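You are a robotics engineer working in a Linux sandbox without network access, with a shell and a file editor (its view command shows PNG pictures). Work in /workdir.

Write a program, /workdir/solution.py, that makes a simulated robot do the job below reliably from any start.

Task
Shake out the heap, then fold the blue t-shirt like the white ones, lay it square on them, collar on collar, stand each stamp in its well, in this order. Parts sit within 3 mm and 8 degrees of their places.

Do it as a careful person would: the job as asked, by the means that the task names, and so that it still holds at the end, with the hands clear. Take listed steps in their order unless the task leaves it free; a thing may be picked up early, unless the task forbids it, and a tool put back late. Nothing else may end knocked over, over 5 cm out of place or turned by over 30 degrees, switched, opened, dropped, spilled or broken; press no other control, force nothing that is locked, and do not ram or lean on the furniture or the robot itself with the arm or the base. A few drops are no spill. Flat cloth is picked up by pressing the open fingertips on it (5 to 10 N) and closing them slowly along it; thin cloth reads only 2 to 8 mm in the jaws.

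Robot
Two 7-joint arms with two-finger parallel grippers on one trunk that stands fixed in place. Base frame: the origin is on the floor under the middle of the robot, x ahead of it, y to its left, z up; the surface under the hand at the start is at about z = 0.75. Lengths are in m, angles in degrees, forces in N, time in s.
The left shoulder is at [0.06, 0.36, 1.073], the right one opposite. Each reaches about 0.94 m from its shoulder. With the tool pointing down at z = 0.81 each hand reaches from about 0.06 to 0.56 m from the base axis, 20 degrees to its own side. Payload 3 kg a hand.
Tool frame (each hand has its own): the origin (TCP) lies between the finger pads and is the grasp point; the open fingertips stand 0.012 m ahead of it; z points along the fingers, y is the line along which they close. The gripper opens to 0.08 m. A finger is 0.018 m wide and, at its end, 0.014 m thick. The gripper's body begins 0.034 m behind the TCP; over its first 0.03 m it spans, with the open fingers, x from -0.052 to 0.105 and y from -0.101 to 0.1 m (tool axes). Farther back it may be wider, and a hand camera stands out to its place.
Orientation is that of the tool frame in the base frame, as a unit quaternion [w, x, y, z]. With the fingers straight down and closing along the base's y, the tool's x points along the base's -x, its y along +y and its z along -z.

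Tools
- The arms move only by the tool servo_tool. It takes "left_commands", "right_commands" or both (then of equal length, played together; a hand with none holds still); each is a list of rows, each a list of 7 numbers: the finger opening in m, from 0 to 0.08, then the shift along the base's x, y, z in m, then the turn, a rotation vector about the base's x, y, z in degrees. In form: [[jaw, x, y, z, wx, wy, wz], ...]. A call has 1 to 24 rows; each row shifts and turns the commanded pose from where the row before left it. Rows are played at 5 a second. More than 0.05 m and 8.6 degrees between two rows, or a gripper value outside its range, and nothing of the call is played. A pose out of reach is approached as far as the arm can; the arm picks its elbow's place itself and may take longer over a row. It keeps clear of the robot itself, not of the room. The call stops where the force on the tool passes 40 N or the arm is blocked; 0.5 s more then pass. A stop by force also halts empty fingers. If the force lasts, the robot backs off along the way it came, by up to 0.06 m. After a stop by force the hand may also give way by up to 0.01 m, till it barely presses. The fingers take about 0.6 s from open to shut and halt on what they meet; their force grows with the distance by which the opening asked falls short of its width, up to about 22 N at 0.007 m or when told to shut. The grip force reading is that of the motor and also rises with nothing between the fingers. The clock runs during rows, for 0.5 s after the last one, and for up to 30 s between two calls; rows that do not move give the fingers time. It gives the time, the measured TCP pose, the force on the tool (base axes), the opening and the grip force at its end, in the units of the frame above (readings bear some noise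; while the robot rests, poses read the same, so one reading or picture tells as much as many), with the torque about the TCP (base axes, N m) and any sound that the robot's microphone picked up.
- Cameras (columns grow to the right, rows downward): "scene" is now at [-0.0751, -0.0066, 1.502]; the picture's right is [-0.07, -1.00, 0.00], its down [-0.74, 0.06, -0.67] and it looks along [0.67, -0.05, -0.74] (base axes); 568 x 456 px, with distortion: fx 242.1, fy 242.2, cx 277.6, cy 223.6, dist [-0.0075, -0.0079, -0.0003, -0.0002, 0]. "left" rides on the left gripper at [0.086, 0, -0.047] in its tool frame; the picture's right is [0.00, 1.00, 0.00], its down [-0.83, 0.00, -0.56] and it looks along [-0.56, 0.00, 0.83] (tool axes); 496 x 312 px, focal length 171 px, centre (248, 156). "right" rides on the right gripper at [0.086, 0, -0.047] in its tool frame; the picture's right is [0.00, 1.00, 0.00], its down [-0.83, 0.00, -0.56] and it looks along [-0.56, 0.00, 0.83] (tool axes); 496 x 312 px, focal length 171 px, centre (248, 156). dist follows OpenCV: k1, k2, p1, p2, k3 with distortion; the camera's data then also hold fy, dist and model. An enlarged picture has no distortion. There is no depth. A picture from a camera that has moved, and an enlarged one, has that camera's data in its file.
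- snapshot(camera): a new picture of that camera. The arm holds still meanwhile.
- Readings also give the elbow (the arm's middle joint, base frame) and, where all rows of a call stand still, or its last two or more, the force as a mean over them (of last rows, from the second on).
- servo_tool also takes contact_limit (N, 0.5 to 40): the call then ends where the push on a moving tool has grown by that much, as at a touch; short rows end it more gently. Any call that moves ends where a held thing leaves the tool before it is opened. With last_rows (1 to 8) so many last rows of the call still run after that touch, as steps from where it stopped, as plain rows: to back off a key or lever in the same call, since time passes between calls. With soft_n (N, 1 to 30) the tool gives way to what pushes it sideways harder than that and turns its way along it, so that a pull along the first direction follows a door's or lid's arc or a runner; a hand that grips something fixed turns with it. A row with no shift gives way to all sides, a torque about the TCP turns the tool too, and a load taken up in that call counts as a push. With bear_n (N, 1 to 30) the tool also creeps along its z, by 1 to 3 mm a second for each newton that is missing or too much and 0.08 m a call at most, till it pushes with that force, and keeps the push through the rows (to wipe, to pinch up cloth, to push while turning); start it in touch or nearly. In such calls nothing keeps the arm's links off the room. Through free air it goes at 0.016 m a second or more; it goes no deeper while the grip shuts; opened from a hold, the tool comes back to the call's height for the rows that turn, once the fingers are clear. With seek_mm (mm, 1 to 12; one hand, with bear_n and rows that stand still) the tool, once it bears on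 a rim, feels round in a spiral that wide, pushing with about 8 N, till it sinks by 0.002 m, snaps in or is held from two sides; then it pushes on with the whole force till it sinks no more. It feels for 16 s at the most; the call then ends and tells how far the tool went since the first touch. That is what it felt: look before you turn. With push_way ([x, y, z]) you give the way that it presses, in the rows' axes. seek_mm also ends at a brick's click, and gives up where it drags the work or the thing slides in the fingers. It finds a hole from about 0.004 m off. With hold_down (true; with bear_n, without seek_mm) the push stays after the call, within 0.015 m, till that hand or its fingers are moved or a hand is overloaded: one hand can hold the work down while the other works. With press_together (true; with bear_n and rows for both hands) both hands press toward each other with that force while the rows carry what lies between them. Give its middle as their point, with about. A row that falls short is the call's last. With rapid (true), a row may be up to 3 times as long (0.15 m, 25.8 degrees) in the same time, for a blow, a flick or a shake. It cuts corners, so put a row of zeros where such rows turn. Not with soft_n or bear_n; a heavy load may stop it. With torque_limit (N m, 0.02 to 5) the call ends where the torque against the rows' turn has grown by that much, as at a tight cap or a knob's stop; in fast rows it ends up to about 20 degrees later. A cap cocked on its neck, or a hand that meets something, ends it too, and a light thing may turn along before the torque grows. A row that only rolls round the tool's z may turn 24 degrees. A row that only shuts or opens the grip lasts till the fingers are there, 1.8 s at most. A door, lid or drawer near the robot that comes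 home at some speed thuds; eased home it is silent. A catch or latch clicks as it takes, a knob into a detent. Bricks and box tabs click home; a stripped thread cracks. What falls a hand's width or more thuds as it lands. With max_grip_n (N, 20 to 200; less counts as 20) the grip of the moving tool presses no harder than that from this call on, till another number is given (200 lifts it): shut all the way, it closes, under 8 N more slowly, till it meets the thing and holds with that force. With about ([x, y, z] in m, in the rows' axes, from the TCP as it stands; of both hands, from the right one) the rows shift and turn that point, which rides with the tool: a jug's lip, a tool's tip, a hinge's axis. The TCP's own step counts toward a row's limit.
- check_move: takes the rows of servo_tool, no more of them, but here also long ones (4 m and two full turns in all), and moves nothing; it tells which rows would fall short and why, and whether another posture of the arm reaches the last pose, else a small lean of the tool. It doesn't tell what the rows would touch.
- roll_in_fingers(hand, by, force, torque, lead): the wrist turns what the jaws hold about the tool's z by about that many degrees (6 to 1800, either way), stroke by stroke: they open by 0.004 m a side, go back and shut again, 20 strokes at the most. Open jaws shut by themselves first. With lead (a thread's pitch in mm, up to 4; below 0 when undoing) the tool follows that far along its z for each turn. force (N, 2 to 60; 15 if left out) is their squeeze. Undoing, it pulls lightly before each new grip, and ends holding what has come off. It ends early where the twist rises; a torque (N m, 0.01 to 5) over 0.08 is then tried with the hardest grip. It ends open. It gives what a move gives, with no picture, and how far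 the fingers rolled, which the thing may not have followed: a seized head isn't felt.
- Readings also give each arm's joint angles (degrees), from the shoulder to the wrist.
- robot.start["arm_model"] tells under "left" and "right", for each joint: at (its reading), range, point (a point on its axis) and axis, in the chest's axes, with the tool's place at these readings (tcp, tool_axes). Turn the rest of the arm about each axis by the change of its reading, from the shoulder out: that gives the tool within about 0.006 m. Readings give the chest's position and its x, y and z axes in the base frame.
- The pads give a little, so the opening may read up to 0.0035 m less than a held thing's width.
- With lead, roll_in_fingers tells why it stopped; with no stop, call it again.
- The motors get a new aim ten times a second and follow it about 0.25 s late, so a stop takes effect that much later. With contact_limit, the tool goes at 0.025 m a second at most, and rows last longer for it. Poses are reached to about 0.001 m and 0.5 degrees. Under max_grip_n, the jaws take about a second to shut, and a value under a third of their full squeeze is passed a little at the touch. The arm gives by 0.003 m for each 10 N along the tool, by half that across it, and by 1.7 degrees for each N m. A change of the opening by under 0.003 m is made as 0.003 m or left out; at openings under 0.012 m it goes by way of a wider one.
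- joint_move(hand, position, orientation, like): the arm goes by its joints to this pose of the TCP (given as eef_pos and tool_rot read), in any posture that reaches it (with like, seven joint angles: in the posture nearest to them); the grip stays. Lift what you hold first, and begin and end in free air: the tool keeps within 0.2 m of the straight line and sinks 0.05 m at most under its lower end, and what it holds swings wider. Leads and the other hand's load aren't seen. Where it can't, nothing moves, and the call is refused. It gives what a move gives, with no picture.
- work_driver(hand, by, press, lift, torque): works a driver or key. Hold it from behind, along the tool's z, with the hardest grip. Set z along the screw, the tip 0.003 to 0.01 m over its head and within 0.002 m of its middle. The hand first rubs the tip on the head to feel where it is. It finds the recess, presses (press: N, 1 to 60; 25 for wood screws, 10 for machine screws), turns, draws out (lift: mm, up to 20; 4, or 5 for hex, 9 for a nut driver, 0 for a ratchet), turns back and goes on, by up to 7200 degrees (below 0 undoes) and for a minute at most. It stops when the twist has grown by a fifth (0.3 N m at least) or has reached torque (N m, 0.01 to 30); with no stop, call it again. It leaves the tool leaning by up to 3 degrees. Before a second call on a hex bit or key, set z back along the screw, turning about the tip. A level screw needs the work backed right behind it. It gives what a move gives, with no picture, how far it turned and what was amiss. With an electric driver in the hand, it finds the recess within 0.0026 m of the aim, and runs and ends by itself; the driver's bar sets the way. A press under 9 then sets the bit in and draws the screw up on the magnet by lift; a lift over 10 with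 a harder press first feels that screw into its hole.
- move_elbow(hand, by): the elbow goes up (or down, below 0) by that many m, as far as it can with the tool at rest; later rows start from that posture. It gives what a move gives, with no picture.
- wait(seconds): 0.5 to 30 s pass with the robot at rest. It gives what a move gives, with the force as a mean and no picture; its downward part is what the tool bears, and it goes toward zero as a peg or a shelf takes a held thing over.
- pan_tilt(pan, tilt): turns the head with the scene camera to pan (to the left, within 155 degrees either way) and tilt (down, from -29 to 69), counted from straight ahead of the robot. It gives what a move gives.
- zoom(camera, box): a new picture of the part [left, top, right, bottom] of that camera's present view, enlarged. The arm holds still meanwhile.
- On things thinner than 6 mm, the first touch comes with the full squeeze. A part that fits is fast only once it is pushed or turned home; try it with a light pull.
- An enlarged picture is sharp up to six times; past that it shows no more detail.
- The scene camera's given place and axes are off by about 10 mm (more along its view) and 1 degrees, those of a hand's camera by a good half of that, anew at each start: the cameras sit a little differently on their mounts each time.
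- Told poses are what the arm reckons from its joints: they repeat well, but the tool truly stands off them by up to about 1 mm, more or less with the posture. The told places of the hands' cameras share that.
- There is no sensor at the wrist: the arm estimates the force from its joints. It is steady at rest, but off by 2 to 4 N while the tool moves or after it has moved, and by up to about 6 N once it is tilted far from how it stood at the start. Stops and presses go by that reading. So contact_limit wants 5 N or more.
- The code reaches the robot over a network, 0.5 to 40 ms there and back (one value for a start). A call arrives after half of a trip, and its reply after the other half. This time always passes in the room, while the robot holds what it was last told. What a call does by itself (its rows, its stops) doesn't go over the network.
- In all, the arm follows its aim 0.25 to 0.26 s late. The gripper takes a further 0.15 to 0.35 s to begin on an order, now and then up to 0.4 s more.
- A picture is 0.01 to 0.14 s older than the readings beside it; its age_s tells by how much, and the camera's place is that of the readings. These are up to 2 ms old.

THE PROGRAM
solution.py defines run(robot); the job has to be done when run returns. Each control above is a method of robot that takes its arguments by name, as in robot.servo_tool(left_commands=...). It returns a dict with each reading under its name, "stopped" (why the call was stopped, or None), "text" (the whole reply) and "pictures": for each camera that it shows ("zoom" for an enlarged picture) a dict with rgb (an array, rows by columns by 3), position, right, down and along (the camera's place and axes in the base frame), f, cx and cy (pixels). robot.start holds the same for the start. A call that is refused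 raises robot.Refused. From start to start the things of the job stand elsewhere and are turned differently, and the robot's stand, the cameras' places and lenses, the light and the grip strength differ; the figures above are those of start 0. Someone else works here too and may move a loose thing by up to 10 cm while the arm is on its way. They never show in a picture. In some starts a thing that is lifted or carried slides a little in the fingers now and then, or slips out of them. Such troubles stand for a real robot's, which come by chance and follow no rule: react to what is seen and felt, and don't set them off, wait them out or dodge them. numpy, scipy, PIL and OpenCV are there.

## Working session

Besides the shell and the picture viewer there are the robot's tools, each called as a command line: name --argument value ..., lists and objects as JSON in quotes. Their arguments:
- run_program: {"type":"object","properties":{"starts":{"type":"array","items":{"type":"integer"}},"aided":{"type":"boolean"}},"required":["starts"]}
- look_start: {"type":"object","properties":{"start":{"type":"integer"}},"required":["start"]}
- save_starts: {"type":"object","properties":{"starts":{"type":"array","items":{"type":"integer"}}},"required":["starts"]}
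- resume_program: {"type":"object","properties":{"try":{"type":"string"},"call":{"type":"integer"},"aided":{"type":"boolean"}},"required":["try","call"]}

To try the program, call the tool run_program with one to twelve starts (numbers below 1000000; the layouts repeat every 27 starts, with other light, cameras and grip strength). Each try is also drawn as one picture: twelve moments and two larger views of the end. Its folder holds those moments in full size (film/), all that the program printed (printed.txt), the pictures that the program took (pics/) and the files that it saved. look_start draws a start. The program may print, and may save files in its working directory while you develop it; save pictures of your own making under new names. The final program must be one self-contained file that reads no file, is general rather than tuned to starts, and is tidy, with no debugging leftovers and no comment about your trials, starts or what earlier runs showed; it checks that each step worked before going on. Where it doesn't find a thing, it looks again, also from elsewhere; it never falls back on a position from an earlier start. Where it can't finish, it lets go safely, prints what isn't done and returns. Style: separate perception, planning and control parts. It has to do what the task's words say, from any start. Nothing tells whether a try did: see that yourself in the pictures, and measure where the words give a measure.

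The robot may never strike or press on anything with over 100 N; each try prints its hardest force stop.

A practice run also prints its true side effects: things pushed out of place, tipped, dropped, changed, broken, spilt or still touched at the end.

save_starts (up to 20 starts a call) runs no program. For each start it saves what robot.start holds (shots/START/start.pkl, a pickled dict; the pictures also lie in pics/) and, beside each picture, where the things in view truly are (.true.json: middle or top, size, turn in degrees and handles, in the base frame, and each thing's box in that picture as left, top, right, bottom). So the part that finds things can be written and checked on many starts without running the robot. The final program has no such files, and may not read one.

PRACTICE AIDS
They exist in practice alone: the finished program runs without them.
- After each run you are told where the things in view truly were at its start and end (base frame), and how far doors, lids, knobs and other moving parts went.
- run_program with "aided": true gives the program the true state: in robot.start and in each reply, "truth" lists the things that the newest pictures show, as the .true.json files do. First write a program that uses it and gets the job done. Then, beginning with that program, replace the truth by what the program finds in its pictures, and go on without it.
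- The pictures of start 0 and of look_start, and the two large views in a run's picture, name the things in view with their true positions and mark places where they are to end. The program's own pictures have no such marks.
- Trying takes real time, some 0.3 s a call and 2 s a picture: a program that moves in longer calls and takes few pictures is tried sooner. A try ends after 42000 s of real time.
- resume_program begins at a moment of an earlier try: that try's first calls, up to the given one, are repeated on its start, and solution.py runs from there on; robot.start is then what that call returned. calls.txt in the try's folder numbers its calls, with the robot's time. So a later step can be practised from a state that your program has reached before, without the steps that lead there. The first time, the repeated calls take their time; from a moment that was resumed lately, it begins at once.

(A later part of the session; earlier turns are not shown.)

View /workdir/v/a.png

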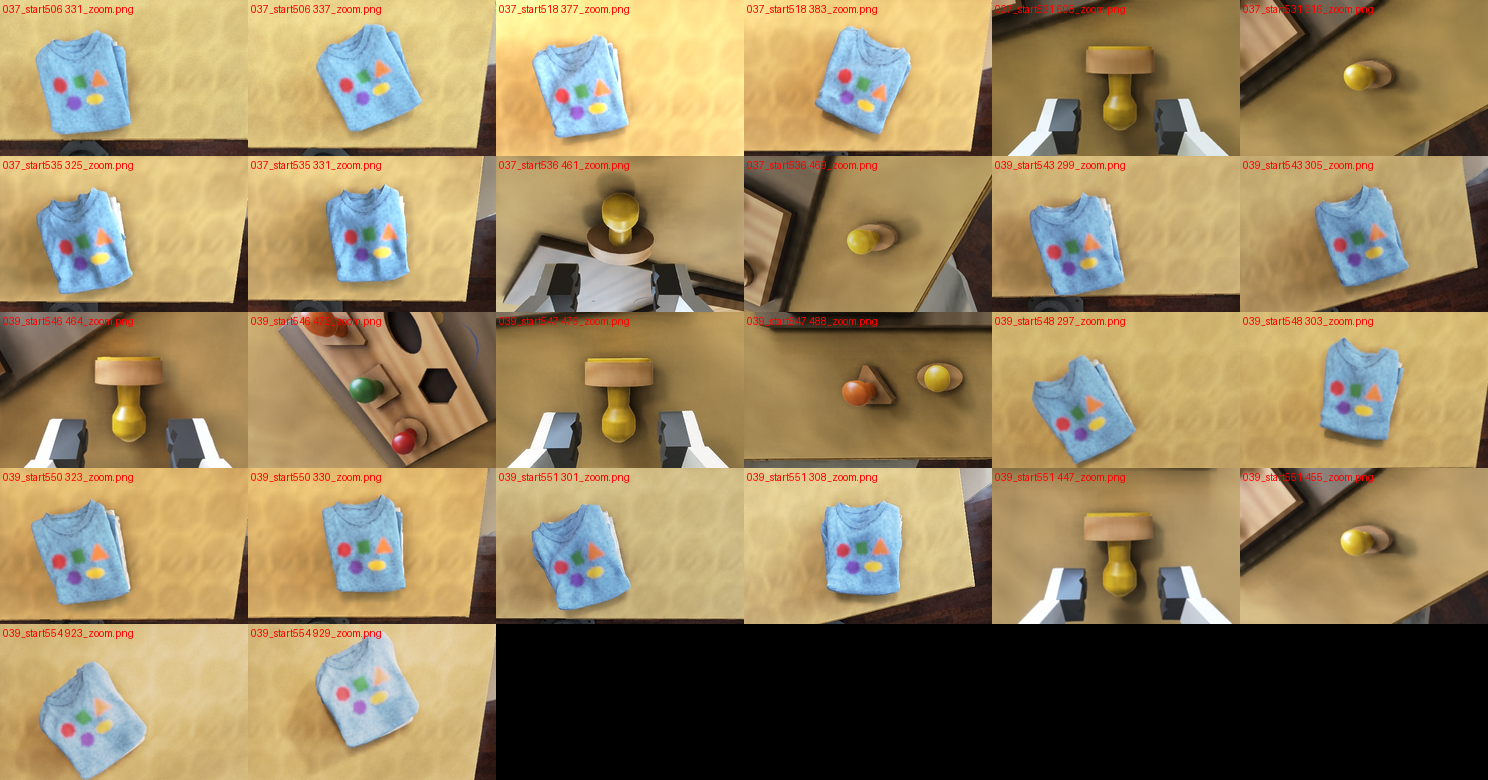

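View /workdir/v/b.png

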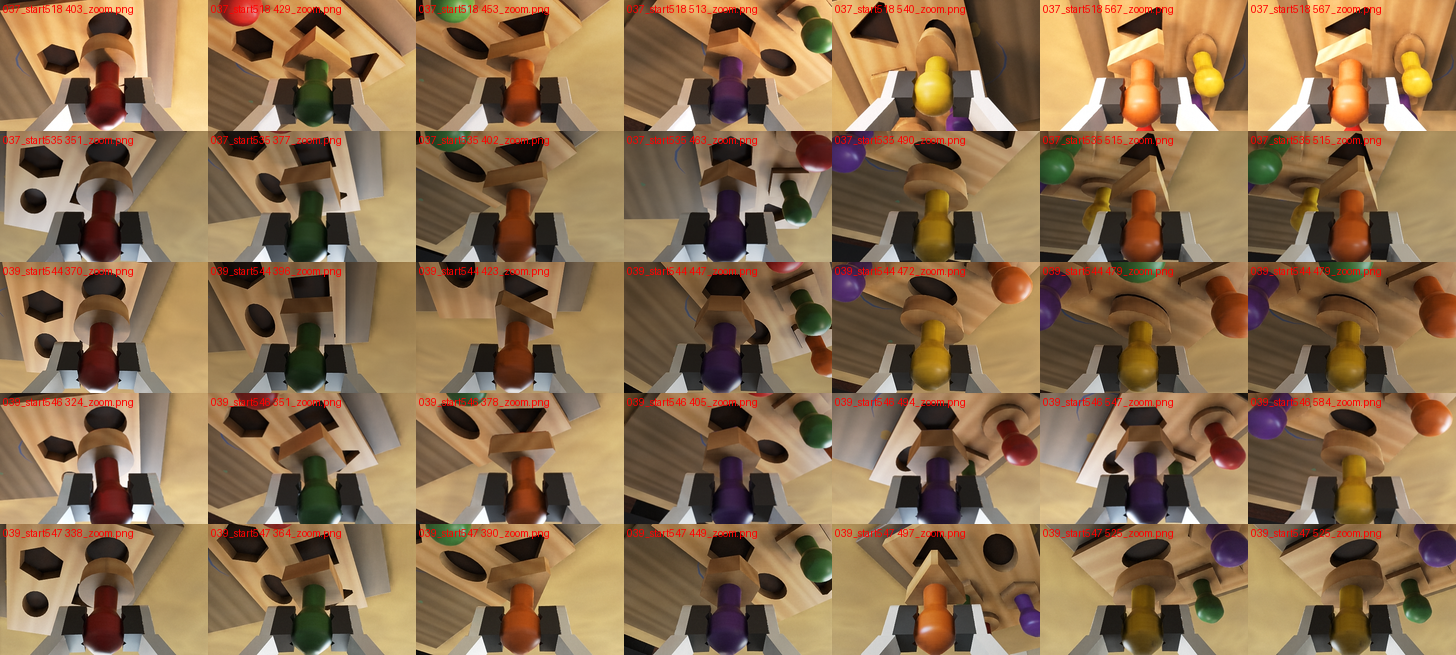

